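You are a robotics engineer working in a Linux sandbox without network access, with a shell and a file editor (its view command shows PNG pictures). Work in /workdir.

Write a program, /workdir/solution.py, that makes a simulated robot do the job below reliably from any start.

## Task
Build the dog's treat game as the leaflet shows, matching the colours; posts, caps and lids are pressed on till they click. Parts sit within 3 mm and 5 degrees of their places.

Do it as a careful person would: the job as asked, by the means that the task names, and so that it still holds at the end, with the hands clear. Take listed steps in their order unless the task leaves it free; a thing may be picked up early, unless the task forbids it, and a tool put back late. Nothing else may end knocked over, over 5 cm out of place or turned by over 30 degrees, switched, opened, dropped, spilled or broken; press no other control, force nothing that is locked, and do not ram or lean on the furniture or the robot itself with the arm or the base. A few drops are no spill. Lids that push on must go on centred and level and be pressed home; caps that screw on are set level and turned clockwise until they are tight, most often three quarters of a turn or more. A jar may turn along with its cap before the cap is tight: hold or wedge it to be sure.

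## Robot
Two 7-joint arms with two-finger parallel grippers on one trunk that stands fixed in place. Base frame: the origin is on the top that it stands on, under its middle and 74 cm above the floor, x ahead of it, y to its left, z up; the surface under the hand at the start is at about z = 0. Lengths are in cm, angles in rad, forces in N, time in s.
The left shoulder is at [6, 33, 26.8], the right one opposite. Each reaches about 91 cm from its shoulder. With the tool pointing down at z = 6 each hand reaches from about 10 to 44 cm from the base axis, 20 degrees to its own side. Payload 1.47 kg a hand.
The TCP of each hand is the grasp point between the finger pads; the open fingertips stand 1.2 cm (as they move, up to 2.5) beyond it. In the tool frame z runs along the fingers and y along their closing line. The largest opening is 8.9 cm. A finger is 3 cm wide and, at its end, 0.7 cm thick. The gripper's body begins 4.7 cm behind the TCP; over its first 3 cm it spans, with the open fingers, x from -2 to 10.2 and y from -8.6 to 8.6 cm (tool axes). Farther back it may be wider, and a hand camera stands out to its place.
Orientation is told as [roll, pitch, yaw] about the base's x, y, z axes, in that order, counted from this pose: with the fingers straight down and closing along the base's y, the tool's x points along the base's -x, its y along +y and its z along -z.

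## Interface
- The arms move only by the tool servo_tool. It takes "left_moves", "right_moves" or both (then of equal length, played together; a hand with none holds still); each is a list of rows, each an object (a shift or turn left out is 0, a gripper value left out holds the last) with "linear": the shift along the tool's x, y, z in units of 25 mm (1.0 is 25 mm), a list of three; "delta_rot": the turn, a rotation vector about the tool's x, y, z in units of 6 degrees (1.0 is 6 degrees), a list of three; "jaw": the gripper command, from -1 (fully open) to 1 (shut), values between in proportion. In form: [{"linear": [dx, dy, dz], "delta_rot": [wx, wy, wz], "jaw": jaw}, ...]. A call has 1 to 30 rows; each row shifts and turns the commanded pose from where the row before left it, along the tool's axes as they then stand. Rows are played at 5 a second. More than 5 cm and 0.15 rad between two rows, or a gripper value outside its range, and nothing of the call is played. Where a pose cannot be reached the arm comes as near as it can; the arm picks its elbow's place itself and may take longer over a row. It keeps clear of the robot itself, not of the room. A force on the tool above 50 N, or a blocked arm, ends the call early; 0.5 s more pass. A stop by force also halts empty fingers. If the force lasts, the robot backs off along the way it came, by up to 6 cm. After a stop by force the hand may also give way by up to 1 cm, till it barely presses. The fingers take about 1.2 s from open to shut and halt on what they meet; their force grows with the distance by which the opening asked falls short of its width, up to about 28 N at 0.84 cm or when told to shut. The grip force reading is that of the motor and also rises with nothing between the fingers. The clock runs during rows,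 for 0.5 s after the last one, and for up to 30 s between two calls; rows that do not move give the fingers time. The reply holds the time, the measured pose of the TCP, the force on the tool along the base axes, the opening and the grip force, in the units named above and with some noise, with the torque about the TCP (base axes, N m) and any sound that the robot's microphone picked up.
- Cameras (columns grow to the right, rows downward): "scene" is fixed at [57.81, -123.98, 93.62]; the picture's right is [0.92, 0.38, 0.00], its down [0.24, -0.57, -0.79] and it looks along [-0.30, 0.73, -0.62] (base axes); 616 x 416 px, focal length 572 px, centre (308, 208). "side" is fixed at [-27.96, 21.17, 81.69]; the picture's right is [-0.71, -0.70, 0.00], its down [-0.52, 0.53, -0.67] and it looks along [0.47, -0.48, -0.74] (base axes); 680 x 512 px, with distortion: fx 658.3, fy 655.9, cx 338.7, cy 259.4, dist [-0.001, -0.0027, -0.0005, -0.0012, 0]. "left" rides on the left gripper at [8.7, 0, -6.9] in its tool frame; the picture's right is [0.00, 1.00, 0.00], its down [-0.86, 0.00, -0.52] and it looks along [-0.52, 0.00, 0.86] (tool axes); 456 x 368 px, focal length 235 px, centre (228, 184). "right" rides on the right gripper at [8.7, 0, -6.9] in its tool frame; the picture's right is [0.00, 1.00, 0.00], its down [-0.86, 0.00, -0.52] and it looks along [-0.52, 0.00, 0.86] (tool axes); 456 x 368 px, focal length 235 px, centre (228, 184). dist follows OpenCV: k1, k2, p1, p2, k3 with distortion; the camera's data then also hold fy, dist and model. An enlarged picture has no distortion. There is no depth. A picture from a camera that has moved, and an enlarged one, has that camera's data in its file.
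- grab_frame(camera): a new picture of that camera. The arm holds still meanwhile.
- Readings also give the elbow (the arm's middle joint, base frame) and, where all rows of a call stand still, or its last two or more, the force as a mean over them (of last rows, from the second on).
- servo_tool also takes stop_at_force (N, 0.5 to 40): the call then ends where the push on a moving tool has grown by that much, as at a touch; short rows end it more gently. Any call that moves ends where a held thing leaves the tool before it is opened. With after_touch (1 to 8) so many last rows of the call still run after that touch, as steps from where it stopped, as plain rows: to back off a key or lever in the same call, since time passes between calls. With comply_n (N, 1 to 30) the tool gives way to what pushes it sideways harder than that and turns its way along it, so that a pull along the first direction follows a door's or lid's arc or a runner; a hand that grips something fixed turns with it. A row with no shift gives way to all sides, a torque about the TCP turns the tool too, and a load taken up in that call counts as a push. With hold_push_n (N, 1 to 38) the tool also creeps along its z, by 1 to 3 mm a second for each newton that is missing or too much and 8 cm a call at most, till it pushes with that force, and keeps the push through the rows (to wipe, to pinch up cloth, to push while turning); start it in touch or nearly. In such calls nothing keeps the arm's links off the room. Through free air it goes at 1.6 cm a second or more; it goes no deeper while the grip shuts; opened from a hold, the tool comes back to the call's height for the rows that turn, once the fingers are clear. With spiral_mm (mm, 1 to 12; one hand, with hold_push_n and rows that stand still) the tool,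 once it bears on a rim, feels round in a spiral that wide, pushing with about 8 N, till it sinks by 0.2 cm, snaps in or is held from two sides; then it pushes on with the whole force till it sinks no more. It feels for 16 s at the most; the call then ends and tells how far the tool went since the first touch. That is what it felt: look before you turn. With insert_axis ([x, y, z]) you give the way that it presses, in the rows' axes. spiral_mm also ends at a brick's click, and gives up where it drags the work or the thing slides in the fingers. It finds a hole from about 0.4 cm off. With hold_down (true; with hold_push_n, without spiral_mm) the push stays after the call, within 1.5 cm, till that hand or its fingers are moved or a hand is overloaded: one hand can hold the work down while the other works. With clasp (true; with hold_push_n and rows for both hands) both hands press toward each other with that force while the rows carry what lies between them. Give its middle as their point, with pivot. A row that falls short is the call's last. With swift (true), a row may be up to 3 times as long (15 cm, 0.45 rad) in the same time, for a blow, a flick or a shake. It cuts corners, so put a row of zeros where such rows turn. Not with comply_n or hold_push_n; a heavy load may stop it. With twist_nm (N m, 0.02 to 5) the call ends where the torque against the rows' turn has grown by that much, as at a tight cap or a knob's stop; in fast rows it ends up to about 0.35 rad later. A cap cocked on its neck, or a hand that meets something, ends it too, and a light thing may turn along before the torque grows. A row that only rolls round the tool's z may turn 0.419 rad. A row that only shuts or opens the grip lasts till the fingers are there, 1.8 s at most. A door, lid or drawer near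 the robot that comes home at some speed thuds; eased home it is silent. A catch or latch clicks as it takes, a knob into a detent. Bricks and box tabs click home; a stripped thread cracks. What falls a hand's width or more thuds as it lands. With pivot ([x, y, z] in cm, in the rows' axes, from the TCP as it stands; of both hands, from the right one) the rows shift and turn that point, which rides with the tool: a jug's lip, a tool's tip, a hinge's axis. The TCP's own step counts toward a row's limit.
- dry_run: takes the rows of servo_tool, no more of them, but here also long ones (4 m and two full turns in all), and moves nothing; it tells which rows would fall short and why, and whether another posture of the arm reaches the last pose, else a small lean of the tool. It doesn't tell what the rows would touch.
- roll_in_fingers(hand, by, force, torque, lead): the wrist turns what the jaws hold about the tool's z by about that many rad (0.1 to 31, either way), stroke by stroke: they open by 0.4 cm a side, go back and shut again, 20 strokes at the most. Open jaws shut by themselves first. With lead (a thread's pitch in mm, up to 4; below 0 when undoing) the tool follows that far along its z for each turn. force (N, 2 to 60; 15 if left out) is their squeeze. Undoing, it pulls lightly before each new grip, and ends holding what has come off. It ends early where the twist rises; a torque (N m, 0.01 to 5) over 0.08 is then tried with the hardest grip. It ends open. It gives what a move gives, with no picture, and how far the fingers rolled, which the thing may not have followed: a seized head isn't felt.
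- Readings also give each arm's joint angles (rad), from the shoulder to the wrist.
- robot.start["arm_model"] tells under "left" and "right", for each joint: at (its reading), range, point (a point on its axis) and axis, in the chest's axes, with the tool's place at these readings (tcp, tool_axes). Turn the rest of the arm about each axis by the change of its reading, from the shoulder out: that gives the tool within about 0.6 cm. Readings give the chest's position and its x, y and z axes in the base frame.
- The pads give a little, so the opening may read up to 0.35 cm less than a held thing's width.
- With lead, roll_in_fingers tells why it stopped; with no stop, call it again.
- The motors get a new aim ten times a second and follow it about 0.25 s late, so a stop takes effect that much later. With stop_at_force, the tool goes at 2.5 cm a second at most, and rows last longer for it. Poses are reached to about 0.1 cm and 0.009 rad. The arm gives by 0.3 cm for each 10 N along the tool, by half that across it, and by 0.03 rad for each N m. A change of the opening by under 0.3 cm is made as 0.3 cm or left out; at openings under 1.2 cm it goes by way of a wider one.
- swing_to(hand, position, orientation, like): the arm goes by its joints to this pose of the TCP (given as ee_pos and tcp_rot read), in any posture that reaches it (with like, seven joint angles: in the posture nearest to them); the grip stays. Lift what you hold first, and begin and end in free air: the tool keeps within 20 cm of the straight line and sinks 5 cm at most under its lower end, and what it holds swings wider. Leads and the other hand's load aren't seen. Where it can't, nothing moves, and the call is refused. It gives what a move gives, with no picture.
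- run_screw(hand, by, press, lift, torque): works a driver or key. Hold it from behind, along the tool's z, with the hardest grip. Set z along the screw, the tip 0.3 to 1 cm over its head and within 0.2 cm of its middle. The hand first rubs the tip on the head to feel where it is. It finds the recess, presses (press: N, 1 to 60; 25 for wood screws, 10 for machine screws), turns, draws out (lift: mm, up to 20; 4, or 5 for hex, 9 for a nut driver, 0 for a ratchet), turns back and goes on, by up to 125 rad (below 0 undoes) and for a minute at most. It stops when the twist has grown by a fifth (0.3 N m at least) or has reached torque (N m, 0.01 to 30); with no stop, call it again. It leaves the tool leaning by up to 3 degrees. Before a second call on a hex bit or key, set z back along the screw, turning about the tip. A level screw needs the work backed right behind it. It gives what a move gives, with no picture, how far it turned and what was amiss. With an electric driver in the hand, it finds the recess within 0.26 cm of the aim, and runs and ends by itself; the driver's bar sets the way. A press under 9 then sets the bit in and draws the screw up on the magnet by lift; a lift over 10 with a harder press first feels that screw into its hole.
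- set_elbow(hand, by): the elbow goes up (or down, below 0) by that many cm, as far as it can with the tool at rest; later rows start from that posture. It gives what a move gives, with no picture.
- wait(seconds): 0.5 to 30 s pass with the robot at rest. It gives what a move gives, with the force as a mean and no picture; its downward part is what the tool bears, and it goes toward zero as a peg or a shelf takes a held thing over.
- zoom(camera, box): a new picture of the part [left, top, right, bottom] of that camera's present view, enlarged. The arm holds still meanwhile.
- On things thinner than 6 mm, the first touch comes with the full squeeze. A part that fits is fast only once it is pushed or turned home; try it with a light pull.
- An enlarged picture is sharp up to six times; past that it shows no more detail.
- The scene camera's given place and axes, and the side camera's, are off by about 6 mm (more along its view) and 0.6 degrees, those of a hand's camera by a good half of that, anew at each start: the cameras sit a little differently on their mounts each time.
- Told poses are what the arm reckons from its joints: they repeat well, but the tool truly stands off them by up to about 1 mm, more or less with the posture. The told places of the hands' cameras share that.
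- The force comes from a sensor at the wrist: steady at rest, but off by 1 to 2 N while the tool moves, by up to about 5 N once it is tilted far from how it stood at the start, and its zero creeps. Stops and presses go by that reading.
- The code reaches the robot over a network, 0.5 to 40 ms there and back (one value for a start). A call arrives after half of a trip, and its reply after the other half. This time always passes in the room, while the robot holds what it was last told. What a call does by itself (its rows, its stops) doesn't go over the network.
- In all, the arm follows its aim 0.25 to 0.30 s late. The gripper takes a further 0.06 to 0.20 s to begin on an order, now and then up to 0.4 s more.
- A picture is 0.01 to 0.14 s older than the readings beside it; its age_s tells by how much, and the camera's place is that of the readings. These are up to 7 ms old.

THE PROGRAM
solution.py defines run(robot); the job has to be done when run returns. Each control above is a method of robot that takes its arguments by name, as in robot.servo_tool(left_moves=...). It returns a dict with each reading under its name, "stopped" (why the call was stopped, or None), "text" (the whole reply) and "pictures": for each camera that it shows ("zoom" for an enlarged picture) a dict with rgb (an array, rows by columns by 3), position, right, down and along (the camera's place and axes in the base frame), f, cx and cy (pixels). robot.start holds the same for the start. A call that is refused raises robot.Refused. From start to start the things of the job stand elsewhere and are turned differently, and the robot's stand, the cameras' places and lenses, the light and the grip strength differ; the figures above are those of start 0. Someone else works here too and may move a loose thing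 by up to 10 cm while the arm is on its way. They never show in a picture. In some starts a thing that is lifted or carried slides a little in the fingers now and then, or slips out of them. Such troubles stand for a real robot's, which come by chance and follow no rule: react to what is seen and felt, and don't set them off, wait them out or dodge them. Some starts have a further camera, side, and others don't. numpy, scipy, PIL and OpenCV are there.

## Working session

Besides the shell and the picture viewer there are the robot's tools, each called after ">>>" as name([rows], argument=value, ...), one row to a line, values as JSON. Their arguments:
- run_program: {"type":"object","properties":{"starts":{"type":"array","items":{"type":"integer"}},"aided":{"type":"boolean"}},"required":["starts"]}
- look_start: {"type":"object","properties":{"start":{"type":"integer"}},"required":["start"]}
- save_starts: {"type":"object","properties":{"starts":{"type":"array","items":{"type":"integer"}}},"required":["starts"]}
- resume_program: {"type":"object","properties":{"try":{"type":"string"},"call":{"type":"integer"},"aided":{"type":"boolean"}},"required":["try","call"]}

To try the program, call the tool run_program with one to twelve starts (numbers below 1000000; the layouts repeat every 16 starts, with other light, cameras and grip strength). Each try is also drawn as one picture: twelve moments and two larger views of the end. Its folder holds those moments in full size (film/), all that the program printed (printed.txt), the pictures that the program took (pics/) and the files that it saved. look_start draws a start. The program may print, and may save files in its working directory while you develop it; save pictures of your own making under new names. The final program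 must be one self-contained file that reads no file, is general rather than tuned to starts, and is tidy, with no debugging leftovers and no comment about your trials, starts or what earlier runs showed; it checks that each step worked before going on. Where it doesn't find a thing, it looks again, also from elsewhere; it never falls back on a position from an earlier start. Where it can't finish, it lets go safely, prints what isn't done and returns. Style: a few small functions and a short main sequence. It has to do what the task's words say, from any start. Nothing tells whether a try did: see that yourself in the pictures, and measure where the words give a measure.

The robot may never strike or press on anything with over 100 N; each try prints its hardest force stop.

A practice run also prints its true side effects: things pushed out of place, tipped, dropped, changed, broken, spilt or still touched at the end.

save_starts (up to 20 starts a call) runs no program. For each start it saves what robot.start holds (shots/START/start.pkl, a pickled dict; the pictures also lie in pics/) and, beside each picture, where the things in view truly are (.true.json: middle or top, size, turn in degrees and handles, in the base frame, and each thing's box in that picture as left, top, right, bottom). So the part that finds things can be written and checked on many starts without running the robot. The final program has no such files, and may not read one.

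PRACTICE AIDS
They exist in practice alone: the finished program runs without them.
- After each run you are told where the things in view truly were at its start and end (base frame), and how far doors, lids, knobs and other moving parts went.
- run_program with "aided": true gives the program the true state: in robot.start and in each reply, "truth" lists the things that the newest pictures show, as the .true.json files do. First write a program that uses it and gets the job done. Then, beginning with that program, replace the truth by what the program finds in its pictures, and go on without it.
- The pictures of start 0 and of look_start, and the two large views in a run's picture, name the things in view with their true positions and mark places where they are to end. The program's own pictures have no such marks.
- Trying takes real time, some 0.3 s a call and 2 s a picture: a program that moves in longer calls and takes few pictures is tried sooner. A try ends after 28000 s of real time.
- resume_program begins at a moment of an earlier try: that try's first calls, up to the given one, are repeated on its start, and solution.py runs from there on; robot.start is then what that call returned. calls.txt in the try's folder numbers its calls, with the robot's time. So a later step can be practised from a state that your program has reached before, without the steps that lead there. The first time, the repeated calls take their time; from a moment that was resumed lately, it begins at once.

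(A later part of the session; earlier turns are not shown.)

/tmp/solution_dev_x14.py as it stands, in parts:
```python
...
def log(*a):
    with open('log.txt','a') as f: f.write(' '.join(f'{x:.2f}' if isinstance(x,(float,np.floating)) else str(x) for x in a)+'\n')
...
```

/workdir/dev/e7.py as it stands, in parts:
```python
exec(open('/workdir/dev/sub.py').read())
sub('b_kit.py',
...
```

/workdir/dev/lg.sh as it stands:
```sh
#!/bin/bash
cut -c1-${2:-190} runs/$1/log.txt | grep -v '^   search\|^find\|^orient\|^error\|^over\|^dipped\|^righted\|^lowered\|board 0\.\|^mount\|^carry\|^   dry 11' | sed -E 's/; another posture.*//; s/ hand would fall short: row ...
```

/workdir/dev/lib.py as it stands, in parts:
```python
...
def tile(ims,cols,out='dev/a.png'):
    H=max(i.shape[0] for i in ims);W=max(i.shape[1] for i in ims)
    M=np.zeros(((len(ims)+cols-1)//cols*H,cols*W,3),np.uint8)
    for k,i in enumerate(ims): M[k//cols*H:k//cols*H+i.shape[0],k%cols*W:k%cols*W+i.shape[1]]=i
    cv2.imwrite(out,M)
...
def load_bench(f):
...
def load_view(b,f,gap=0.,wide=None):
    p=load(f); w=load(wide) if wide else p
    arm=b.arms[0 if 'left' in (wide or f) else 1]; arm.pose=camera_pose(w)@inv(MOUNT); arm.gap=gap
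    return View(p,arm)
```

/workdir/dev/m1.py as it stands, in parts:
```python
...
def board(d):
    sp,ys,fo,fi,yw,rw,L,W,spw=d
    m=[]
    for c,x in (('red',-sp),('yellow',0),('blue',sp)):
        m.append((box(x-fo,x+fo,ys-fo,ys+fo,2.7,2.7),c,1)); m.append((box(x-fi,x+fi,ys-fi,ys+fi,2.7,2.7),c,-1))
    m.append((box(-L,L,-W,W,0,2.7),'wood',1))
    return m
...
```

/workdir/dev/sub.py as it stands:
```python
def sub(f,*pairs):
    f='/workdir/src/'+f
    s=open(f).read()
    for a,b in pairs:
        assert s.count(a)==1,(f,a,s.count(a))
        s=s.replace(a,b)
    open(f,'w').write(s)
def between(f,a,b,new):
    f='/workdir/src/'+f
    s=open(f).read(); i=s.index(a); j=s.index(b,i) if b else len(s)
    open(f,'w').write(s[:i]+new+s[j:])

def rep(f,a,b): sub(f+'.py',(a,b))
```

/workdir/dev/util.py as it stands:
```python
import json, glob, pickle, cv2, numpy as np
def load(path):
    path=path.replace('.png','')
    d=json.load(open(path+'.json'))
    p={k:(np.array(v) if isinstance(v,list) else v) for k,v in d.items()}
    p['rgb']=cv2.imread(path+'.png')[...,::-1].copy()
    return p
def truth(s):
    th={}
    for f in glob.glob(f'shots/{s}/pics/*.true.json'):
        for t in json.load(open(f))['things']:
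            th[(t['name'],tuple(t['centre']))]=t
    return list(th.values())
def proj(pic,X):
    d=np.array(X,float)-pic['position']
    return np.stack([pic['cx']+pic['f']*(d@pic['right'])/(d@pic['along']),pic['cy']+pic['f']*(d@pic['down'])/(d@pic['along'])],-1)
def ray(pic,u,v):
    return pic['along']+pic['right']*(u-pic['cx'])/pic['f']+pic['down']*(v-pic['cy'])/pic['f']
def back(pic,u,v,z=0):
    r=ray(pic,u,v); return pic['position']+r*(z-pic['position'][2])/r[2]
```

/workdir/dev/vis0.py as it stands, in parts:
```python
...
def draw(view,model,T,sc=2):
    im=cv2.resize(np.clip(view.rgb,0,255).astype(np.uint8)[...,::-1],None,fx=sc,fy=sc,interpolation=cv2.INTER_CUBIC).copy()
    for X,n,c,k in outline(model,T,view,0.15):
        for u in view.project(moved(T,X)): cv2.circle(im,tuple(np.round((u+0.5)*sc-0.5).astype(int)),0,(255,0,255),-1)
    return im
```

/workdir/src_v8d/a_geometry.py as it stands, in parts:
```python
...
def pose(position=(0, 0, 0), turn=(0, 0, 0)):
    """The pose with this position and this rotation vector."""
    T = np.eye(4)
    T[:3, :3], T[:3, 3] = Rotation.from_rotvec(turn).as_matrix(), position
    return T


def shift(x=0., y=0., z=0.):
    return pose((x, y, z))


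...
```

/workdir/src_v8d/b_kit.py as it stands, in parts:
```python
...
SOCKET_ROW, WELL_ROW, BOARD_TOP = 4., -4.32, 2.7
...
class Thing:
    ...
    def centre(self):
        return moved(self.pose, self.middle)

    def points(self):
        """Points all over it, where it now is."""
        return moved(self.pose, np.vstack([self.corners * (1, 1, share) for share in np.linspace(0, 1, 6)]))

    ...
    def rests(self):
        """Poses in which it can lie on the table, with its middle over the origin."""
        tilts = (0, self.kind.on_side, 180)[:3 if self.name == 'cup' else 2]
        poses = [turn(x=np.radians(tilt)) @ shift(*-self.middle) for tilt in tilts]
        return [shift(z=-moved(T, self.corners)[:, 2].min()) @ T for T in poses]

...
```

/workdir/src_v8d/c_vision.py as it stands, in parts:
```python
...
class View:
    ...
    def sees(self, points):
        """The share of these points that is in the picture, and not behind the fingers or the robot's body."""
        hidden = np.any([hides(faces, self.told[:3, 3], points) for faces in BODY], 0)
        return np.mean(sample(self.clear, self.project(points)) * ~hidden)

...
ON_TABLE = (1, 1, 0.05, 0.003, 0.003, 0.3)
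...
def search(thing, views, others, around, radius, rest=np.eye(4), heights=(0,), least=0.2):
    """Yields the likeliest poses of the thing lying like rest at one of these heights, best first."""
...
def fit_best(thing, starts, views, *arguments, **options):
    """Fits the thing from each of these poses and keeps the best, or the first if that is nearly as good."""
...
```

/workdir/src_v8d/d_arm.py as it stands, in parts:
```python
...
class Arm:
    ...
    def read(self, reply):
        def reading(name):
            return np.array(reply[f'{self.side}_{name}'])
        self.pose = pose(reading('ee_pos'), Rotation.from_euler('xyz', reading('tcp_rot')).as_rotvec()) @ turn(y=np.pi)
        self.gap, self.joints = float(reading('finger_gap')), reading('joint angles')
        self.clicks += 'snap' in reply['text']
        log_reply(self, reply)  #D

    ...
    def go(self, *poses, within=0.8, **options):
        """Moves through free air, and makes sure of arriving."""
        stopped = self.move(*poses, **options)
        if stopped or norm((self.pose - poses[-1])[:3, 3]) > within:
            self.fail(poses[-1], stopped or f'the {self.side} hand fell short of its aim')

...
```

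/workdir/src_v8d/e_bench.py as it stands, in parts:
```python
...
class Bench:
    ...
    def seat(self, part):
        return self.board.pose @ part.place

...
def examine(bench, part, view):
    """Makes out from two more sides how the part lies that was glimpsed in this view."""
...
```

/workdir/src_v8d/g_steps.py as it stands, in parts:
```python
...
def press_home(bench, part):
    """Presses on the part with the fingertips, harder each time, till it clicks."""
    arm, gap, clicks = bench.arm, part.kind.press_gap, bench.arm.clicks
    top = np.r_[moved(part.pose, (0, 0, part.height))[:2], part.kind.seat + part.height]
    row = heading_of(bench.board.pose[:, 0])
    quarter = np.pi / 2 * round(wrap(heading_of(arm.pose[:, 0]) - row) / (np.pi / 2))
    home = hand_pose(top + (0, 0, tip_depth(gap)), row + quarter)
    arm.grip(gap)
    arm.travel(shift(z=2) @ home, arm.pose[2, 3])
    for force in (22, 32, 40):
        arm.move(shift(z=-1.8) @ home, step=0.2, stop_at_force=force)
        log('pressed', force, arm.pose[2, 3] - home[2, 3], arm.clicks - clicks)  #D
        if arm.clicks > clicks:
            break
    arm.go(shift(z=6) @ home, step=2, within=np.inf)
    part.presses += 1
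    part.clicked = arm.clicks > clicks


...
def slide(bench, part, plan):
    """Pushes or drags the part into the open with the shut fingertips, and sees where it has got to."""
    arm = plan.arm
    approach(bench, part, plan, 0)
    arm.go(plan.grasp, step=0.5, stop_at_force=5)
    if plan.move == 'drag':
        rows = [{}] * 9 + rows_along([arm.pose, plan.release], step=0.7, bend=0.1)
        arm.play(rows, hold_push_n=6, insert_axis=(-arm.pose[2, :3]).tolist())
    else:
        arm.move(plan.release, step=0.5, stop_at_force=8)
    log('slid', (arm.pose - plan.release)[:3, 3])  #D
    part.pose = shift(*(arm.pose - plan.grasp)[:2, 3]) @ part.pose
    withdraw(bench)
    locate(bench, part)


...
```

```bash
cd /workdir && bash dev/lg.sh 057_start13 130 | sed -n '/TROUBLE 8/,$p' | grep -v "=====" | head -30;  awk -F'[= ]' '$2>1335 && $2<1362' runs/057_start13/moves.txt | sed -E 's/q=\[[^]]*\] //' | cut -c1-190; python3 - <<'EOF'
import cv2,numpy as np
ims=[cv2.imread(f'runs/057_start13/fit{n:03d}.jpg') for n in (93,95,96)]
cv2.imwrite('dev/a.png',np.hstack(ims))
EOF
```

```text
TROUBLE 8 t=1289.5 orange lid it does not sit in its place
fit#92 t=1315.0 orange lid 0.92 [ 22.09 -12.94 15.11] 0.18 [ 22.17 -12.74 14.39][15.29 -6.93 1.11]
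 truth orange lid [-0.01 0.06 0.01] 17 17
plan orange lid left 1.98 build [48.89 -1.24 17.17 -0.75 -0. 0. ] [50.96 -1.24 15.91 0.94 0.24 -0.17]
fit#93 t=1325.0 orange lid 0.99 [ 22.04 -13.11 15.3 ] -2.79
plan orange lid left -8.27 build [49.07 -1.24 17.38 -0.76 -0. 0. ] [50.95 -1.24 15.93 0.97 0.27 -0.18]
last look 0.96 0.05
TROUBLE 9 t=1336.0 orange lid it is stuck
fit#95 t=1362.7 orange lid 0.97 [ 22.24 -12.67 15.18] -0.36 [ 22.34 -12.44 14.47][17.77 -7.73 0.85]
 truth orange lid [ 0.04 0.03 -0.02] 20 19
plan orange lid left 3.08 build [48.74 -1.23 17.27 2.4 0. -0. ] [50.93 -1.22 15.93 0.95 -0.27 0.2 ]
fit#96 t=1372.5 orange lid 1.00 [ 22.32 -12.67 15.39] -0.45
plan orange lid left -7.06 build [48.77 -1.23 17.49 2.4 0. -0. ] [50.94 -1.22 15.94 0.95 -0.28 0.21]
last look 0.97 0.08
TROUBLE 10 t=1383.7 orange lid it is stuck
fit#98 t=1414.2 orange lid 0.98 [ 22.42 -12.28 15.21] -1.56 [ 22.52 -12.05 14.5 ][17.97 -7.19 -0.44]
 truth orange lid [0.02 0.12 0.01] 20 19
plan orange lid right 4.92 build [26.09 0.9 17.31 0.29 -0. 0. ] [25.66 0.81 15.92 -1.04 0.29 0.17]
fit#99 t=1430.1 orange lid 1.00 [ 22.39 -12.27 15.38] -0.21
plan orange lid right -6.58 build [25.95 0.9 17.33 0.29 0.04 -0.14] [25.58 0.81 15.81 -1.07 0.18 0.09]
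last look 1.00 0.06
TROUBLE 11 t=1441.4 orange lid it is stuck
fit#101 t=1468.2 orange lid 0.98 [ 22.5 -12.18 15.21] 47.85 [ 22.59 -11.95 14.5 ][ 13.98 -14.28 48.46]
 truth orange lid [-0. -0.08 0.01] 20 19
plan orange lid right 4.76 build [26.1 0.9 17.25 -2.34 -0.12 -0.12] [25.45 0.83 15.79 -1.12 -0.27 -0.13]
fit#102 t=1479.5 orange lid 1.00 [ 22.44 -12.26 15.38] 47.12
plan orange lid right -5.20 build [25.97 0.9 17.43 -2.36 -0.13 -0.13] [25.44 0.83 15.8 -1.12 -0.29 -0.14]
last look 1.00 0.07
TROUBLE 12 t=1490.2 orange lid it is stuck
fit#104 t=1521.2 orange lid 0.93 [ 22.59 -11.95 15.23] -1.07 [ 22.68 -11.7 14.53][19.59 -7.49 0.21]
t=1336.0 left p=[21.92, -13.44, 17.96] F=[0.0, 0.0, -0.7] gap=4.97 el=[8.7, 24.7, 55.31] stopped in row 3 (left hand): the force on the tool changed by as much as was asked; the commanded po
t=1338.1 left p=[21.9, -13.43, 17.83] F=[0.0, -0.6, -0.7] gap=4.97 el=[8.68, 24.61, 55.2]  ['stops so far: 1, the hardest at 70 N']
t=1339.2 left p=[21.9, -13.43, 17.83] F=[0.1, -0.2, -0.2] gap=6.45 el=[8.68, 24.61, 55.2]  ['stops so far: 1, the hardest at 70 N']
t=1340.3 left p=[21.87, -13.42, 21.85] F=[0.5, -0.2, -0.2] gap=6.45 el=[8.41, 25.81, 55.61]  ['stops so far: 1, the hardest at 70 N']
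t=1341.5 left p=[21.87, -13.41, 30.94] F=[0.1, -0.3, 0.1] gap=6.45 el=[8.0, 27.01, 55.89]  ['stops so far: 1, the hardest at 70 N']
t=1342.3 left p=[21.88, -13.43, 30.94] F=[0.1, -0.2, 0.2] gap=6.45 el=[8.0, 27.01, 55.89]  ['stops so far: 1, the hardest at 70 N']
t=1344.0 left p=[21.87, -13.43, 30.92] F=[0.1, -0.2, 0.2] gap=0.0 el=[8.0, 27.01, 55.89]  ['stops so far: 1, the hardest at 70 N']
t=1345.0 left p=[21.85, -13.4, 36.03] F=[0.2, -0.3, -0.2] gap=0.0 el=[8.2, 26.69, 55.8]  ['stops so far: 1, the hardest at 70 N']
t=1347.5 left p=[17.78, -9.47, 35.99] F=[0.9, -0.6, 0.5] gap=0.0 el=[2.99, 41.23, 55.3]  ['stops so far: 1, the hardest at 70 N']
t=1348.6 left p=[17.81, -9.49, 35.98] F=[0.6, -0.3, 0.5] gap=0.0 el=[2.99, 41.1, 55.31]  ['stops so far: 1, the hardest at 70 N']
t=1351.4 left p=[20.22, -7.6, 35.96] F=[0.2, -0.1, 0.4] gap=0.0 el=[2.6, 40.91, 55.28]  ['stops so far: 1, the hardest at 70 N']
t=1352.5 left p=[20.21, -7.6, 35.95] F=[0.2, -0.1, 0.1] gap=0.0 el=[2.6, 40.91, 55.28]  ['stops so far: 1, the hardest at 70 N']
t=1356.1 left p=[17.52, -8.32, 35.96] F=[0.3, -0.4, 0.0] gap=0.0 el=[2.49, 40.79, 55.31]  ['stops so far: 1, the hardest at 70 N']
t=1357.2 left p=[17.53, -8.31, 35.96] F=[0.5, -0.4, 0.0] gap=0.0 el=[2.49, 40.79, 55.31]  ['stops so far: 1, the hardest at 70 N']
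t=1361.6 left p=[41.33, 8.57, 35.99] F=[0.7, -0.9, 0.4] gap=0.0 el=[2.09, 42.19, 54.81]  ['stops so far: 1, the hardest at 70 N']
```

View /workdir/dev/a.png

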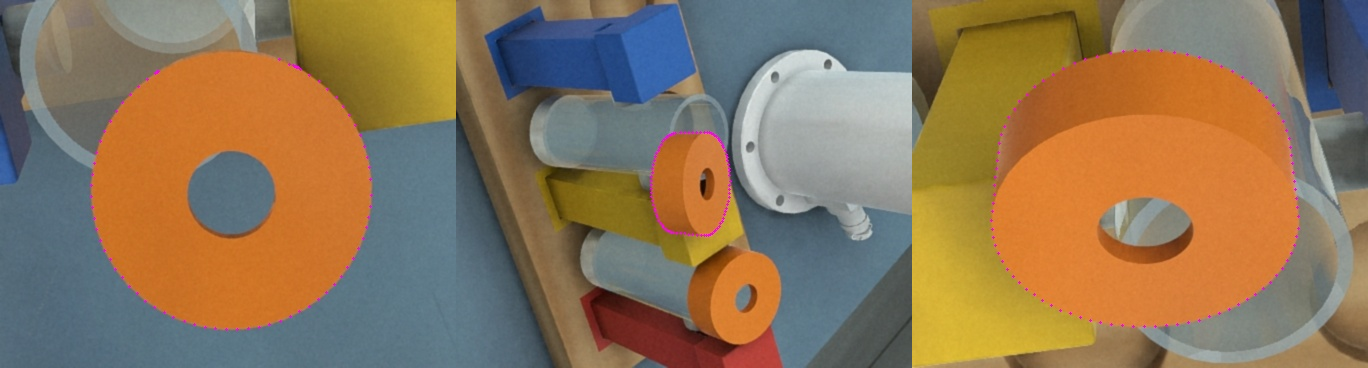

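```bash
cd /workdir && cat > /tmp/e.py <<'EOF'
exec(open('/workdir/dev/sub.py').read())
rep('g_steps', """    for force in (22, 32, 40):
""", """    for force in (5, 22, 32, 40):
""")
rep('g_steps', """        if arm.clicks > clicks:
            break
    arm.go(shift(z=6)""", """        if arm.clicks > clicks or abs(arm.pose[2, 3] - home[2, 3]) > 0.65:     # it is on the rim, or gone
            break
    arm.go(shift(z=6)""")
rep('g_steps', """hold_push_n=6, insert_axis=(-arm.pose[2, :3]).tolist())""", """hold_push_n=6, insert_axis=(-arm.pose[2, :3]).tolist(), stop_at_force=15)""")
EOF
python3 /tmp/e.py; bash dev/lg.sh 057_start10 125 | sed -n '/DROP green cup/,$p' | grep -v "=====" | tail -n +14 | head -100
```

```text
set down [ 0.05 0.05 -0.24] [-0.88 0.79 -0.06 2.59 -0.01 -1.29 0.05]
plan green cup right 1.40 build [50.2 -0.94 5.85 0.67 0.01 0.01] [21.82 1.01 7.65 1.64 0.01 0. ]
fit#107 t=1872.0 green cup 0.98 [ 35.39 -72.9 2.3 ] 23.45
plan green cup right -8.90 build [49.56 -0.94 5.8 0.82 0. 0. ] [21.82 1.01 7.64 1.64 -0. 0. ]
last look 0.97 0.05
fit#108 t=1892.2 green cup 0.95 [ 17.63 -14.65 15.59] -178.32 [-0.01 0.04 6. ][-0.48 0.9 30.15] [0.02 0.03 5.84][-0.28 
fit#112 t=1907.4 green cup 1.00 [ 17.59 -14.47 4.04] -176.67
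plan green cup right 7.33 build [36.82 -0.67 5.92 -0.15 -0.09 -0.59] [16.05 0.65 8.03 -1.53 -0.6 -0.03]
fit#113 t=1929.3 green cup 1.00 [ 35.48 -56.54 2.3 ] 34.87
plan green cup right -2.65 build [37.02 -0.67 6.15 -0.29 -0.17 -0.57] [16.05 0.65 8.03 -1.53 -0.6 -0.03]
last look 1.00 0.08
DROP green cup 15 [ 26.32 -26.38 24.02]
TROUBLE 10 t=1946.7 green cup test drop
fit#115 t=1975.6 green cup 0.74 [ 21.15 -33.01 3.71] -34.46 [ 19.75 -34.47 4.81][52.76 32.3 22.34]
 truth green cup [-0.15 -0.01 -0.09] 120 119
plan green cup right 87.51 push [13.55 -0.44 6.01 2.18 0.49 0.34] [14.58 -0.2 6.01 1.94 0.56 0.22]
slid [-0.03 -0.15 -0. ]
fit#117 t=2024.3 green cup 0.62 [ 19.74 -32.99 3.34] 38.06 [ 19.96 -32.78 1.06][ 3.26 -6.97 38.06]
 truth green cup [-1.66 0.11 -0.36] 119 8
 dry 25 right: the arm would meet the robot's body; short by 1.9 cm and 0
no reach right 16.03 [13.58 -0.09 6.23 1.85 0.89 0.13] [15.77 0.66 7.9 -1.41 -0.81 -0.13] False
 dry 25 right: the arm would meet the robot's body; short by 0.7 cm and 0.0 rad; 
no reach right 16.24 [13.58 -0.09 6.23 1.85 0.89 0.13] [16.01 0.66 7.9 -1.67 -0.82 0.08] False
 dry 25 right: the arm would meet the robot's body; short by 2.7 cm and 0.0 r
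no reach right 16.54 [13.54 -0.08 6.34 1.83 0.75 0.08] [15.89 0.65 8. -1.53 -0.67 -0.02] False
plan green cup right 20.11 build [13.48 -0.07 6.39 -1.34 0.53 0.01] [15.91 0.64 8.03 1.63 -0.44 -0.02]
TROUBLE 11 t=2039.2 green cup it is not where it was
fit#119 t=2069.9 green cup 0.60 [ 19.74 -32.98 3.36] 10.90 [ 19.92 -32.76 1.08][ 5.03 -5.14 11.1 ]
 truth green cup [-1.66 0.12 -0.34] 119 7
 dry 25 right: the arm would meet the robot's body; short by 3.0 cm and 0.0 rad; anot
no reach right 20.20 [13.59 -0.07 6.38 1.86 0.6 0.07] [15.96 0.64 8.05 -1.52 -0.52 -0.02] False
 dry 25 right: the arm would meet the robot's body; short by 1.8 cm and 0.0 rad; anot
no reach right 20.77 [13.63 -0.08 6.33 1.88 0.74 0.13] [16.16 0.65 8.02 -1.79 -0.66 0.15] False
 dry 25 right: the arm would meet the robot's body; short by 2.7 cm and 0.0 rad; 
no reach right 23.41 [13.59 -0.07 6.38 1.86 0.6 0.07] [16.13 0.64 8.05 -1.78 -0.51 0.11] False
plan green cup right 23.59 build [13.63 -0.08 6.33 1.88 0.74 0.13] [15.74 0.65 8.02 -1.27 -0.64 -0.2 ]
TROUBLE 12 t=2085.1 green cup it is not where it was
fit#121 t=2116.8 green cup 0.59 [ 19.73 -33.02 3.33] -4.04 [ 19.92 -32.83 1.04][ 5.03 -4.65 -3.83]
 truth green cup [-1.67 0.08 -0.37] 119 7
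 dry 25 right: the arm would meet the robot's body; short by 1.8 cm and 0.0 rad; anot
no reach right 17.28 [13.7 -0.08 6.97 1.58 0.9 0.01] [15.9 0.66 7.83 -1.54 -0.9 -0.02] False
 dry 25 right: the arm would meet the robot's body; short by 1.9 cm and 0.0 rad; anot
no reach right 17.74 [13.7 -0.08 6.97 1.58 0.9 0.01] [15.64 0.66 7.83 -1.28 -0.87 -0.26] False
plan green cup right 19.13 build [13.7 -0.08 6.97 1.58 0.9 0.01] [16.16 0.66 7.83 -1.8 -0.88 0.21]
fit#122 t=2128.9 green cup 0.41 [ 20.69 -32.87 3.34] -6.79
plan green cup right 7.44 build [14.6 -0.06 6.99 1.51 0.9 -0.05] [16.16 0.66 7.83 -1.8 -0.88 0.21]
last look 0.00 0.00
TROUBLE 13 t=2134.8 green cup it is not where it was
fit#124 t=2166.2 green cup 0.60 [ 19.65 -32.95 3.39] 8.28 [ 19.78 -32.73 1.11][ 5.22 -3.74 8.45]
 truth green cup [-1.75 0.15 -0.31] 119 6
plan green cup right 19.50 build [13.76 -0.04 7.25 -1.38 0.51 0.1 ] [15.92 0.64 8.04 1.62 -0.52 -0.02]
TROUBLE 14 t=2178.7 green cup it is not where it was
fit#126 t=2208.8 green cup 0.62 [ 19.75 -32.99 3.35] -17.59 [ 19.99 -32.76 1.08][ 6.55 -4.97 -17.32]
 truth green cup [-1.65 0.11 -0.35] 119 8
plan green cup right 21.71 build [13.82 -0.04 6.46 -0.22 0.19 0.26] [16. 0.63 8. 1.53 -0.38 0.02]
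fit#127 t=2218.3 green cup 0.69 [ 19.04 -32.59 2.3 ] -43.79
 dry 25 right: the arm would meet the robot's body; short by 0.9 cm and 0.0 rad; anot
no reach right 25.22 [13.24 -0.02 6.15 1.88 0.57 0.18] [16.03 0.65 8.01 -1.66 -0.6 0.05] False
plan green cup right 25.61 build [13.33 -0.04 5.95 1.9 0.85 0.29] [16.19 0.66 7.81 -1.8 -0.88 0.21]
fit#128 t=2230.9 green cup 0.78 [ 20.08 -32.56 2.3 ] -83.30
plan green cup right 17.48 build [14.21 -0.04 5.95 1.73 0.89 0.14] [16.19 0.66 7.81 -1.8 -0.88 0.21]
last look 0.00 0.00
TROUBLE 15 t=2237.4 green cup it is not where it was
fit#130 t=2269.3 green cup 0.59 [ 19.71 -32.92 3.36] -19.04 [ 19.92 -32.73 1.08][ 5.54 -4.44 -18.83]
 truth green cup [-1.69 0.08 -0.34] 119 7
plan green cup right 30.32 build [13.62 -0.04 6.36 -0.8 0.3 0.12] [15.98 0.63 7.94 1.51 -0.3 0.02]
fit#131 t=2281.4 green cup 0.83 [ 19.99 -33.09 4.19] -14.23
plan green cup right 18.32 build [14.35 -0.1 7.79 -0.46 0.46 0.34] [15.97 0.63 7.98 1.54 -0.37 0.01]
fit#132 t=2289.4 green cup 0.87 [ 19. -31.92 3.03] 1.16
 dry 25 right: the arm would meet the robot's body; short by 2.4 cm and 0.0 rad; anot
no reach right 26.97 [13.92 -0.06 6.31 2.07 0.92 0.5 ] [15.76 0.65 7.96 -1.35 -0.67 -0.15] False
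 dry 25 right: the arm would meet the robot's body; short by 4.1 cm and 0.0 rad; 
no reach right 27.49 [13.33 -0.04 6.53 -2.2 0.6 -0.03] [16.02 0.63 7.96 1.42 -0.33 0.05] True
 dry 25 right: the arm would meet the robot's body; short by 1.3 cm and 0.0 rad; anot
no reach right 35.23 [13.37 -0.03 6.5 0.95 0.54 0.01] [16.01 0.62 7.92 -1.72 -0.26 0.04] False
 dry 25 right: the arm would meet the robot's body; short by 1.5 cm and 0.0 rad; anot
no reach right 38.66 [13.86 -0.05 6.41 2.06 0.79 0.42] [15.8 0.64 8.01 -1.34 -0.53 -0.12] False
plan green cup right 39.61 build [13.46 -0.01 6.41 -2.18 0.42 0.09] [15.96 0.61 7.78 1.57 -0.12 0. ]
fit#133 t=2304.5 green cup 1.00 [ 20.03 -34.81 5.9 ] -46.19
plan green cup right 16.36 stand [14.43 -0.14 6.53 0.16 0.39 0.21] [42. 0.46 2.9 1.3 -0.39 0.11]
TROUBLE 16 t=2316.4 green cup it is not where it was
fit#135 t=2347.1 green cup 0.82 [ 21.21 -33.05 3.65] -27.25 [ 19.95 -34.66 4.71][53.99 31.85 13.85]
 truth green cup [-0.19 -0.05 -0.05] 119 117
plan green cup right 96.03 push [15.65 -0.42 5.93 2.55 0.17 0.25] [15.37 -0.19 5.93 2.32 0.22 0.2 ]
slid [ 0.07 -0.1 0.12]
fit#137 t=2399.8 green cup 0.74 [ 21.1 -32.75 3.71] 177.07 [ 20.31 -34.62 4.78][ 43.8 -75.02 142.87]
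 truth green cup [-0.1 -0.05 0.01] 119 118
plan green cup right 108.22 push [17.61 -0.39 5.93 2.13 0.25 0.16] [16.03 -0.2 5.93 1.95 0.28 0.11]
slid [ 0.01 -0.06 0.09]
fit#139 t=2455.2 green cup 0.38 [ 20.16 -33.77 3.53] -97.22 [ 21.44 -34.34 5.35][-16.13 -38.49 89.59]
 truth green cup [-0.74 -1.07 -0.17] 119 143
fit#140 t=2474.6 green cup 0.75 [ 20.81 -32.82 3.7 ] -27.78 [ 20.88 -34.81 4.84][ 55.66 -26.65 42.49]
 truth green cup [-0.09 -0.12 -0. ] 119 120
plan green cup right 76.30 push [14.66 0.24 6.01 1.5 0.6 -0.04] [18.88 -0.51 6.01 2.26 0.46 0.38]
slid [-1.98 11.79 -0.03]
fit#142 t=2522.2 green cup 0.81 [ 20.99 -33.27 3.87] -58.25 [ 20.97 -35.22 5.09][ 50.14 -35.52 65.43]
 truth green cup [-0.01 -0.07 0.07] 123 122
plan green cup right 86.02 push [14.74 0.22 6.01 1.52 0.6 -0.03] [19.15 -0.52 6.01 2.26 0.46 0.38]
slid [-2. 11.9 -0.01]
fit#144 t=2572.8 green cup 0.79 [ 21. -33.23 3.89] -5.98 [ 20.95 -35.2 5.08][58.76 -3.81 9.29]
```

```bash
cd /workdir && cat > dev/t49.py <<'EOF'
import glob,re,pickle,numpy as np
np.set_printoptions(precision=1,suppress=True,linewidth=200)
from numpy.linalg import inv
seen=set()
for f in sorted(glob.glob('runs/0[2-9]*/log.txt')):
    L=open(f).read().split('\n')
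    for i,l in enumerate(L):
        if l.startswith('TROUBLE') and ('slipped out' in l or 'left the tool' in l):
            n=l.split()[1]; d=f[:-7]
            try: p=pickle.load(open(d+f'trouble{n}.pkl','rb'))
            except Exception: continue
            B=p['board']; name=' '.join(l.split()[3:5])
            nxt=[x for x in L[i+1:i+40] if x.startswith('fit#') and 'board' not in x and x.count('[')==3]
            pick=[x for x in L[max(0,i-14):i] if x.startswith('fit#') and 'board' not in x]
            if not nxt or not pick: continue
            c=np.array([float(x) for x in re.findall(r'\[([^\]]*)\]',nxt[0])[0].split()]); c0=np.array([float(x) for x in re.findall(r'\[([^\]]*)\]',pick[-1])[0].split()])
            a=[a for a in p['arms'] if not a['parked']][-1]
            print(d[5:-1],name,'from',c0,'hand',a['pose'][:3,3],'landed on board frame',(inv(B)@np.r_[c,1])[:3])
EOF
python3 dev/t49.py
```

```text
024_start68 tube it from [ 45.5 -62.3   5. ] hand [ 45.5 -62.3  22.7] landed on board frame [45.7 20.1  1.9]
024_start68 orange lid from [ 39.3 -16.5   0.9] hand [28.   2.8  6.7] landed on board frame [-24.5  12.8   0.8]
024_start68 orange lid from [30.3  2.   2.6] hand [32.1  1.6 16.7] landed on board frame [-24.   16.    0.8]
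024_start68 orange lid from [37.7  0.5  0.8] hand [37.2  4.8  6. ] landed on board frame [-24.1  22.    0.8]
024_start68 orange lid from [43.5  1.5  0.9] hand [37.2  4.7 20.4] landed on board frame [-16.7  17.6   0.8]
024_start69 yellow post from [13.   2.5  1.7] hand [46.4  5.3  6.5] landed on board frame [-25.2  19.9   1.7]
024_start69 blue post from [ 45.  -18.3   1.5] hand [ 44.8 -18.    7.4] landed on board frame [-4.6 14.3  1.5]
024_start71 red post from [12.3 11.4  6. ] hand [21.7  3.9 28.6] landed on board frame [-34.2 -15.9   1.6]
024_start71 red post from [ 46.9 -23.8   1.5] hand [ 46.9 -29.3  17.8] landed on board frame [-5.1 21.7  1.5]
024_start72 tube it from [ 17.5 -41.3   2.2] hand [ 18.9 -42.3  19.9] landed on board frame [  9.1 -19.    2. ]
024_start72 green cup from [ 44.6 -63.2   2.2] hand [ 44.7 -63.1  21.8] landed on board frame [36.2  6.4  2.2]
024_start73 yellow post from [36.4 14.5  6. ] hand [39.1 -1.4 28.6] landed on board frame [-29.1  29.4   1.3]
024_start73 blue post from [ 33.3 -75.2   1.5] hand [ 28.1 -76.4  19.9] landed on board frame [ 52.5 -23.2   1.6]
024_start73 orange lid from [37.4 -0.4  0.9] hand [39.  -8.  21.8] landed on board frame [-20.    5.4   0.8]
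025_start71 red post from [ 41.5 -27.6   1.6] hand [ 42.1 -22.1   6.1] landed on board frame [-0.1 17.4  1.5]
025_start71 red post from [ 41.5 -27.2   1.5] hand [ 44.3 -26.5  33.1] landed on board frame [ 0.7 18.5  1.4]
025_start71 red post from [ 42.4 -28.3   1.6] hand [ 34.9 -72.6   7.1] landed on board frame [49.3 19.3  1.3]
026_start68 tube it from [ 30.  -76.1   5. ] hand [ 32.3 -73.   26.3] landed on board frame [49.5 -3.3  5.1]
027_start69 blue post from [46.2  4.9  1.4] hand [46.1  4.4  8.3] landed on board frame [-13.8  18.5   1.5]
028_start69 blue post from [47.   4.9  1.4] hand [42.4  7.9 20.8] landed on board frame [-34.5  14.    1.6]
029_start77 yellow cap from [19.7 16.3  1.8] hand [20.3 17.8 12. ] landed on board frame [-39.4  -7.7   1.4]
029_start77 yellow cap from [17.4 15.3  1.9] hand [16.8 15.2 20.9] landed on board frame [-56.3  -9.3   1.4]
034_start80 orange lid from [45.3 -0.3  0.9] hand [45.3 -0.3  5.8] landed on board frame [-26.6  17.6   0.7]
034_start91 red post from [16.9  5.3  5.9] hand [17.1  5.7 14.9] landed on board frame [-26.4 -26.7   6. ]
034_start91 green cup from [ 41.4 -59.6   2.2] hand [ 41.5 -59.6   8.6] landed on board frame [29.5 15.9  2.2]
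034_start95 tube it from [  8.4 -62.7   5. ] hand [  8.4 -62.7  26.2] landed on board frame [ 24.1 -35.7   2.2]
036_start81 green cup from [ 41.2 -47.9   2.2] hand [ 40.9 -48.5  20.1] landed on board frame [23.1  0.8 -0.9]
037_start103 tube it from [ 22.1 -62.7   5. ] hand [ 22.1 -62.7  26.1] landed on board frame [39.1  6.5  5.1]
037_start103 orange lid from [44.7 -3.4  0.9] hand [44.8 -3.4 32.2] landed on board frame [-23.5  13.1   0.9]
037_start108 red post from [10.1  0.2  6. ] hand [18.5 -4.4 28.6] landed on board frame [-28.4  -0.9   1.5]
037_start110 red post from [12.3 10.   6. ] hand [23.3 -1.  28.5] landed on board frame [-28.6  -3.8   6. ]
037_start116 blue cap from [34.2 -6.1  0.9] hand [34.2 -6.1 16.3] landed on board frame [-19.6  13.8   1. ]
037_start116 green cup from [ 29.7 -55.4   2.1] hand [ 28.5 -45.8  33. ] landed on board frame [25.9  8.3  2.2]
037_start116 green cup from [ 38.  -50.8   2.1] hand [ 32.3 -44.5  23.9] landed on board frame [20.5  8.9  1.7]
037_start96 tube it from [  8.7 -62.    5.1] hand [ 16.  -59.4  32.9] landed on board frame [ 30.1 -22.4   2.2]
043_start5010 blue post from [ 10.  -11.3   6. ] hand [ 16.8 -12.6  28.5] landed on board frame [ -4.2 -11.5   3. ]
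043_start5010 blue post from [ 15.8 -19.5   3.1] hand [ 17.6 -14.6  21.1] landed on board frame [ -7.9 -14.    1.6]
049_start10 yellow post from [ 44.3 -18.6   1.5] hand [ 43.2 -13.1  26.6] landed on board frame [-0.6 21.   1.8]
052_start14 red post from [ 24.8 -78.8   1.5] hand [ 28.5 -78.6  28.9] landed on board frame [48.9  6.3  1.3]
052_start14 red post from [ 28.9 -75.6   1.5] hand [ 34.5 -74.2  20.9] landed on board frame [49.6 11.8  1.1]
053_start0 red post from [11.8  0.6  6. ] hand [12.   0.4 28.8] landed on board frame [-27.5 -15.8   6.2]
053_start0 blue post from [ 41.4 -65.5   1.5] hand [ 45.7 -62.4  16.7] landed on board frame [37.6 14.9  1.4]
053_start0 blue post from [ 41.7 -64.7   1.5] hand [ 42.1 -64.4  24.1] landed on board frame [37.7 14.9  1.4]
053_start0 blue post from [ 44.1 -64.8   6. ] hand [ 36.2 -41.7  28.7] landed on board frame [26.9  9.9  1.6]
053_start0 blue post from [ 45.2 -61.5   6. ] hand [ 45.2 -61.5  27.2] landed on board frame [29.9 25.3  1.5]
053_start10 yellow post from [41.1 10.5  6. ] hand [41.  10.5 26.5] landed on board frame [-19.7  31.1   1.6]
053_start13 yellow post from [10.9  7.2  1.5] hand [27.6  7.6 27.9] landed on board frame [-29.5   4.4   1.7]
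053_start14 blue post from [15.  -7.2  6. ] hand [14.9 -7.3 14.5] landed on board frame [-19.   -9.3   6.1]
053_start5 blue post from [36.8 22.7  1.5] hand [39.9 12.5 27.8] landed on board frame [-33.2   7.4   1.3]
053_start5 blue post from [37.8 10.1  1.5] hand [40.6 10.5 29.1] landed on board frame [-33.2  22.8   1.7]
053_start6 red post from [ 25.3 -77.1   1.5] hand [ 30.6 -76.    7.2] landed on board frame [48.3 -2.8  1.5]
053_start6 yellow post from [47.8  4.4  6. ] hand [47.6  4.5 28.9] landed on board frame [-23.1  15.3   1.4]
053_start6 yellow post from [ 31.2 -75.8   6. ] hand [ 40.4 -39.2  28.6] landed on board frame [21.5  2.7  1.5]
055_start4 green cup from [ 40.8 -68.8   1.9] hand [ 40.4 -68.4  21.1] landed on board frame [39.5 21.8 -1. ]
055_start7 blue cap from [ 43.3 -10.7   1. ] hand [ 43.1 -10.1  21.5] landed on board frame [-13.   13.3   1.1]
055_start7 green cup from [ 41.1 -26.1   2.3] hand [ 41.1 -26.1  23.3] landed on board frame [ 1.3 17.6  1.8]
055_start7 green cup from [ 45.1 -62.6   2.3] hand [ 31.7 -38.5  23.6] landed on board frame [17.9 14.2  2.1]
056_start0 blue cap from [40.  -9.7  1. ] hand [ 40.3 -14.8  21. ] landed on board frame [-7.2 13.8  1. ]
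056_start0 green cup from [ 32.3 -54.7   2.3] hand [ 25.  -28.4  23.3] landed on board frame [ 1.3 -3.2  4.8]
056_start5 green cup from [ 27.1 -21.7  17.5] hand [ 45.3 -57.3  24.8] landed on board frame [23.6 -3.2  1.7]
056_start6 green cup from [ 34.5 -68.8   2.3] hand [ 27.1 -28.6  19.5] landed on board frame [ 0.  -4.2  4.1]
056_start6 green cup from [ 29.3 -35.5   6. ] hand [ 40.1 -68.2   6.9] landed on board frame [39.8 14.2  1.7]
057_start10 orange lid from [37.6  4.3  2.5] hand [36.4  5.7 21.4] landed on board frame [-53.2   9.    1. ]
057_start10 orange lid from [46.1 -3.8  0.8] hand [43.7 -1.8 21.3] landed on board frame [-20.9  29.4   0.9]
057_start13 orange lid from [43.   5.9  0.8] hand [41.   5.8 21.2] landed on board frame [-26.9  16.1   1. ]
057_start14 green cup from [ 42.5 -48.4   1.9] hand [ 42.4 -48.5   6. ] landed on board frame [26.2 21.7  1.8]
057_start23 tube it from [ 41.6 -25.    2.2] hand [ 42.  -19.8  19.2] landed on board frame [-7.7 13.7  2.3]
057_start28 blue post from [17.5 -0.8  6. ] hand [17.5 -0.8 14.4] landed on board frame [-23.   -1.9   6.1]
057_start8 yellow cap from [ 31.1 -39.3   3.4] hand [ 25.9 -87.7   3.5] landed on board frame [ 51.1 -16.5   2. ]
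```

```bash
cd /workdir && cat > dev/t50.py <<'EOF'
# offline examine: finds triples (overview, left+zoom, left+zoom) in a run and refits them
import sys
exec(open('/workdir/dev/lib.py').read())
def log(*a): pass
run,n=sys.argv[1],int(sys.argv[2]); d=f'runs/{run}/'
b,p,_=load_bench(d+f'trouble{n}.pkl')
fs=sorted(glob.glob(d+'pics/*.png'),key=lambda f:int(f.split('/')[-1].split('_')[0]))
kind=['z' if 'zoom' in f else 'w' for f in fs]; s=''.join(kind)
idx=[i for i in range(len(s)) if s[i:i+5]=='wwzwz' and min(load(fs[j])['position'][2] for j in (i,i+1,i+3))>38]
print(len(idx),[fs[i].split('/')[-1] for i in idx][-22:])
EOF
python3 dev/t50.py 057_start10 11; grep -c "truth" runs/057_start10/log.txt; grep "truth" runs/057_start10/log.txt | tail -22 | cut -c5-60 | paste - -
```

```text
41 ['1677_right.png', '1703_right.png', '1730_right.png', '1756_right.png', '1783_right.png', '1797_right.png', '1814_right.png', '1825_right.png', '1836_right.png', '1873_right.png', '1884_right.png', '1895_right.png', '1921_right.png', '1949_right.png', '1975_right.png', '2001_right.png', '2057_right.png', '2083_right.png', '2111_right.png', '2137_right.png', '2151_right.png', '2202_right.png']
41
truth green cup [-0.09 -0.12 -0.  ] 119 120	truth green cup [-0.01 -0.07  0.07] 123 122
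truth green cup [-0.   -0.13  0.09] 122 121	truth green cup [-0.02 -0.14  0.08] 122 121
truth green cup [-0.37 -0.52  0.62] 119 29	truth green cup [ 0.26 -2.04  0.26] 119 164
truth green cup [ 0.46 -2.02  0.57] 119 154	truth green cup [ 0.54 -2.01  0.7 ] 119 151
truth green cup [ 0.14 -1.89  0.03] 119 167	truth green cup [-1.49 -0.75  0.08] 119 21
truth green cup [-1.01 -0.22  0.96] 119 14	truth green cup [ 0.07 -1.79 -0.13] 119 168
truth green cup [-2.63 -0.02 -1.57] 119 115	truth green cup [-0.14 -0.08 -0.04] 109 108
truth green cup [-0.11 -0.09 -0.13] 114 112	truth green cup [-1.87 -0.18 -0.36] 120 11
truth green cup [-1.5  -0.78 -1.62] 120 143	truth green cup [-1.45 -0.85 -1.9 ] 119 152
truth green cup [-1.3  -0.75 -1.17] 120 133	truth green cup [-1.02 -0.48  0.62] 120 9
truth green cup [-1.08 -0.47  0.56] 120 10	truth green cup [-1.11 -0.43  0.45] 120 11
```

```bash
cd /workdir && cat > dev/t50.py <<'EOF'
# offline benchmark of examine on the pictures of a run
import sys,re
exec(open('/workdir/dev/lib.py').read())
def log(*a): pass
log_fit=log
for f in [a for a in sys.argv[1:] if a.endswith('.py')]: exec(open(f).read())
def nums(s): return np.array([float(x) for x in s.split()])
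def cases(run):
    d=f'runs/{run}/'
    fs=sorted(glob.glob(d+'pics/*.png'),key=lambda f:int(f.split('/')[-1].split('_')[0]))
    s=''.join('z' if 'zoom' in f else 'w' for f in fs)
    idx=[i for i in range(len(s)) if s[i:i+5]=='wwzwz' and min(load(fs[j])['position'][2] for j in (i,i+1,i+3))>38]
    L=open(d+'log.txt').read().split('\n'); out=[]; n=0
    for k,l in enumerate(L):
        if l.startswith('TROUBLE'): n=int(l.split()[1])
        if l.startswith('fit#') and ' board ' in l: bl=l
        if l.startswith('    truth'):
            c=nums(re.findall(r'\[([^\]]*)\]',L[k-1])[0]); diff=nums(re.findall(r'\[([^\]]*)\]',l)[0]); name=L[k-1].split('[')[0].split()[-2]
            out.append((n,bl,c-diff,int(l.split()[-2]),name in l, norm(diff)))
    if len(idx)<len(out): print(run,'mismatch',len(idx),len(out)); return
    for i,(n,bl,c,tilt,ok,e) in zip(idx,out):
        if ok and n: yield d,fs[i:i+5],n,bl,c,tilt,e
good=bad=0; t0=time.time()
for run in [a for a in sys.argv[1:] if not a.endswith('.py')]:
    for d,fs,n,bl,c,tilt,e in cases(run):
        b,p,_=load_bench(d+f'trouble{n}.pkl')
        bc=nums(re.findall(r'\[([^\]]*)\]',bl)[0]); b.board.pose=pose((*bc[:2],bc[2]-1.5),(0,0,np.radians(float(bl.split(']')[1]))))
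        p.base=None
        for a in b.arms: a.table_hues=list(a.table_hues)
        view=load_view(b,fs[0]); zs=[load_view(b,fs[j+1],0.,fs[j]) for j in (1,3)]
        b.close_ups=lambda pts:zs
        others=b.others(p)
        starts=[T for rest in p.rests() for T in search(p,[view],others,c*(1,1,0),15,rest,(0,BOARD_TOP,14))]
        fit_best(p,[b.seat(p),*starts],[view],others,ON_TABLE)
        r=examine(b,p,view); t=np.degrees(np.arccos(np.clip(p.pose[2,2],-1,1))); err=norm(p.centre()-c)
        ok=r and err<0.6 and abs(t-tilt)<15; good+=ok; bad+=not ok
        if not ok: print(run,fs[0].split('/')[-1],p,r,f'err {err:.1f} tilt {tilt} got {t:.0f} (then {e:.1f})',c)
print('good',good,'bad',bad,f'{time.time()-t0:.0f}s')
EOF
python3 dev/t50.py 057_start10 > /tmp/a.txt & python3 dev/t50.py 057_start{1,8,9,14,19,20,23,28} > /tmp/b.txt; wait; cat /tmp/a.txt /tmp/b.txt | cut -c1-120
```

```text
057_start10 997_right.png orange lid True err 10.3 tilt 101 got 180 (then 10.3) [16.8 23.2  2.7]
057_start10 1347_right.png green cup True err 2.1 tilt 120 got 129 (then 0.2) [ 21.3 -33.    3.8]
057_start10 1374_right.png green cup True err 2.0 tilt 119 got 7 (then 1.7) [ 21.4 -33.1   3.7]
057_start10 1408_right.png green cup True err 2.0 tilt 119 got 7 (then 1.7) [ 21.4 -33.1   3.7]
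057_start10 1441_right.png green cup True err 0.6 tilt 119 got 139 (then 1.7) [ 21.4 -33.1   3.7]
057_start10 1480_right.png green cup True err 1.8 tilt 119 got 0 (then 1.8) [ 21.4 -33.1   3.7]
057_start10 1508_right.png green cup False err 0.4 tilt 119 got 134 (then 1.7) [ 21.4 -33.1   3.7]
057_start10 1552_right.png green cup True err 0.7 tilt 119 got 139 (then 1.7) [ 21.4 -33.    3.7]
057_start10 1638_right.png green cup False err 1.1 tilt 119 got 16 (then 0.1) [ 21.2 -32.7   3.7]
057_start10 1665_right.png green cup True err 3.0 tilt 119 got 115 (then 1.3) [ 20.9 -32.7   3.7]
057_start10 1730_right.png green cup True err 0.8 tilt 122 got 115 (then 0.2) [ 21.  -33.1   3.8]
057_start10 1783_right.png green cup False err 0.9 tilt 119 got 27 (then 0.9) [ 21.  -32.8   3.7]
057_start10 1814_right.png green cup True err 3.2 tilt 119 got 115 (then 2.1) [ 21.  -32.8   3.7]
057_start10 1825_right.png green cup False err 3.3 tilt 119 got 115 (then 2.2) [ 21.  -32.8   3.7]
057_start10 1873_right.png green cup False err 2.0 tilt 119 got 16 (then 1.7) [ 21.  -32.8   3.7]
057_start10 1884_right.png green cup False err 3.3 tilt 119 got 115 (then 1.4) [ 21.  -32.8   3.7]
057_start10 1895_right.png green cup True err 1.9 tilt 119 got 168 (then 1.8) [ 21.  -32.8   3.7]
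057_start10 1921_right.png green cup True err 1.9 tilt 119 got 163 (then 3.1) [ 21.  -32.8   3.7]
057_start10 1949_right.png green cup True err 1.2 tilt 109 got 133 (then 0.2) [ 21.6 -32.7   3.8]
057_start10 2001_right.png green cup True err 2.2 tilt 120 got 143 (then 1.9) [ 21.4 -32.4   3.8]
057_start10 2083_right.png green cup False err 1.6 tilt 119 got 13 (then 2.5) [ 21.5 -32.5   3.7]
057_start10 2111_right.png green cup True err 2.2 tilt 120 got 133 (then 1.9) [ 22.7 -32.6   3.8]
057_start10 2137_right.png green cup False err 1.3 tilt 120 got 9 (then 1.3) [ 22.7 -32.5   3.8]
057_start10 2202_right.png green cup True err 2.2 tilt 120 got 134 (then 1.3) [ 22.7 -32.5   3.8]
good 16 bad 24 151s
057_start8 1277_right.png green cup True err 0.2 tilt 0 got 180 (then 0.1) [ 26.9 -58.8   2.3]
057_start9 649_right.png orange lid True err 10.2 tilt 180 got 180 (then 10.2) [37.6 -5.7  0.8]
057_start9 823_left.png orange lid True err 11.3 tilt 0 got 90 (then 11.4) [46.2  1.2  0.8]
057_start14 817_right.png green cup True err 0.7 tilt 116 got 137 (then 0.1) [ 13.4 -20.9   1.8]
057_start14 1118_right.png green cup True err 0.1 tilt 0 got 180 (then 3.3) [ 34.4 -47.    2.3]
057_start20 235_right.png tube True err 17.4 tilt 90 got 90 (then 0.1) [  5.8 -59.7   2.2]
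057_start20 1067_right.png green cup True err 2.5 tilt 117 got 8 (then 2.4) [ 34.7 -50.6   1.8]
good 60 bad 7 178s
```

```bash
cd /workdir && cat > dev/t51.py <<'EOF'
import sys
sys.argv=[sys.argv[0]]
exec(open('/workdir/dev/t50.py').read())
ims=[]
for d,fs,n,bl,c,tilt,e in cases('057_start10'):
    if fs[0].split('/')[-1][:4] not in ('1374','1814'): continue
    b,p,_=load_bench(d+f'trouble{n}.pkl')
    bc=nums(re.findall(r'\[([^\]]*)\]',bl)[0]); b.board.pose=pose((*bc[:2],bc[2]-1.5),(0,0,np.radians(float(bl.split(']')[1]))))
    view=load_view(b,fs[0]); zs=[load_view(b,fs[j+1],0.,fs[j]) for j in (1,3)]
    ims+=[draw(v,[p],1,b.others(p)) for v in [view]+zs]
    print(p.centre(),[v.sees(p.points()) for v in [view]+zs])
tile(ims,3)
EOF
python3 dev/t51.py
```

```text
good 0 bad 0 0s
[ 26.32 -26.38   2.3 ] [np.float32(1.0), np.float32(1.0), np.float32(0.8601852)]
[ 21.26 -34.84   3.96] [np.float32(1.0), np.float32(1.0), np.float32(1.0)]
```

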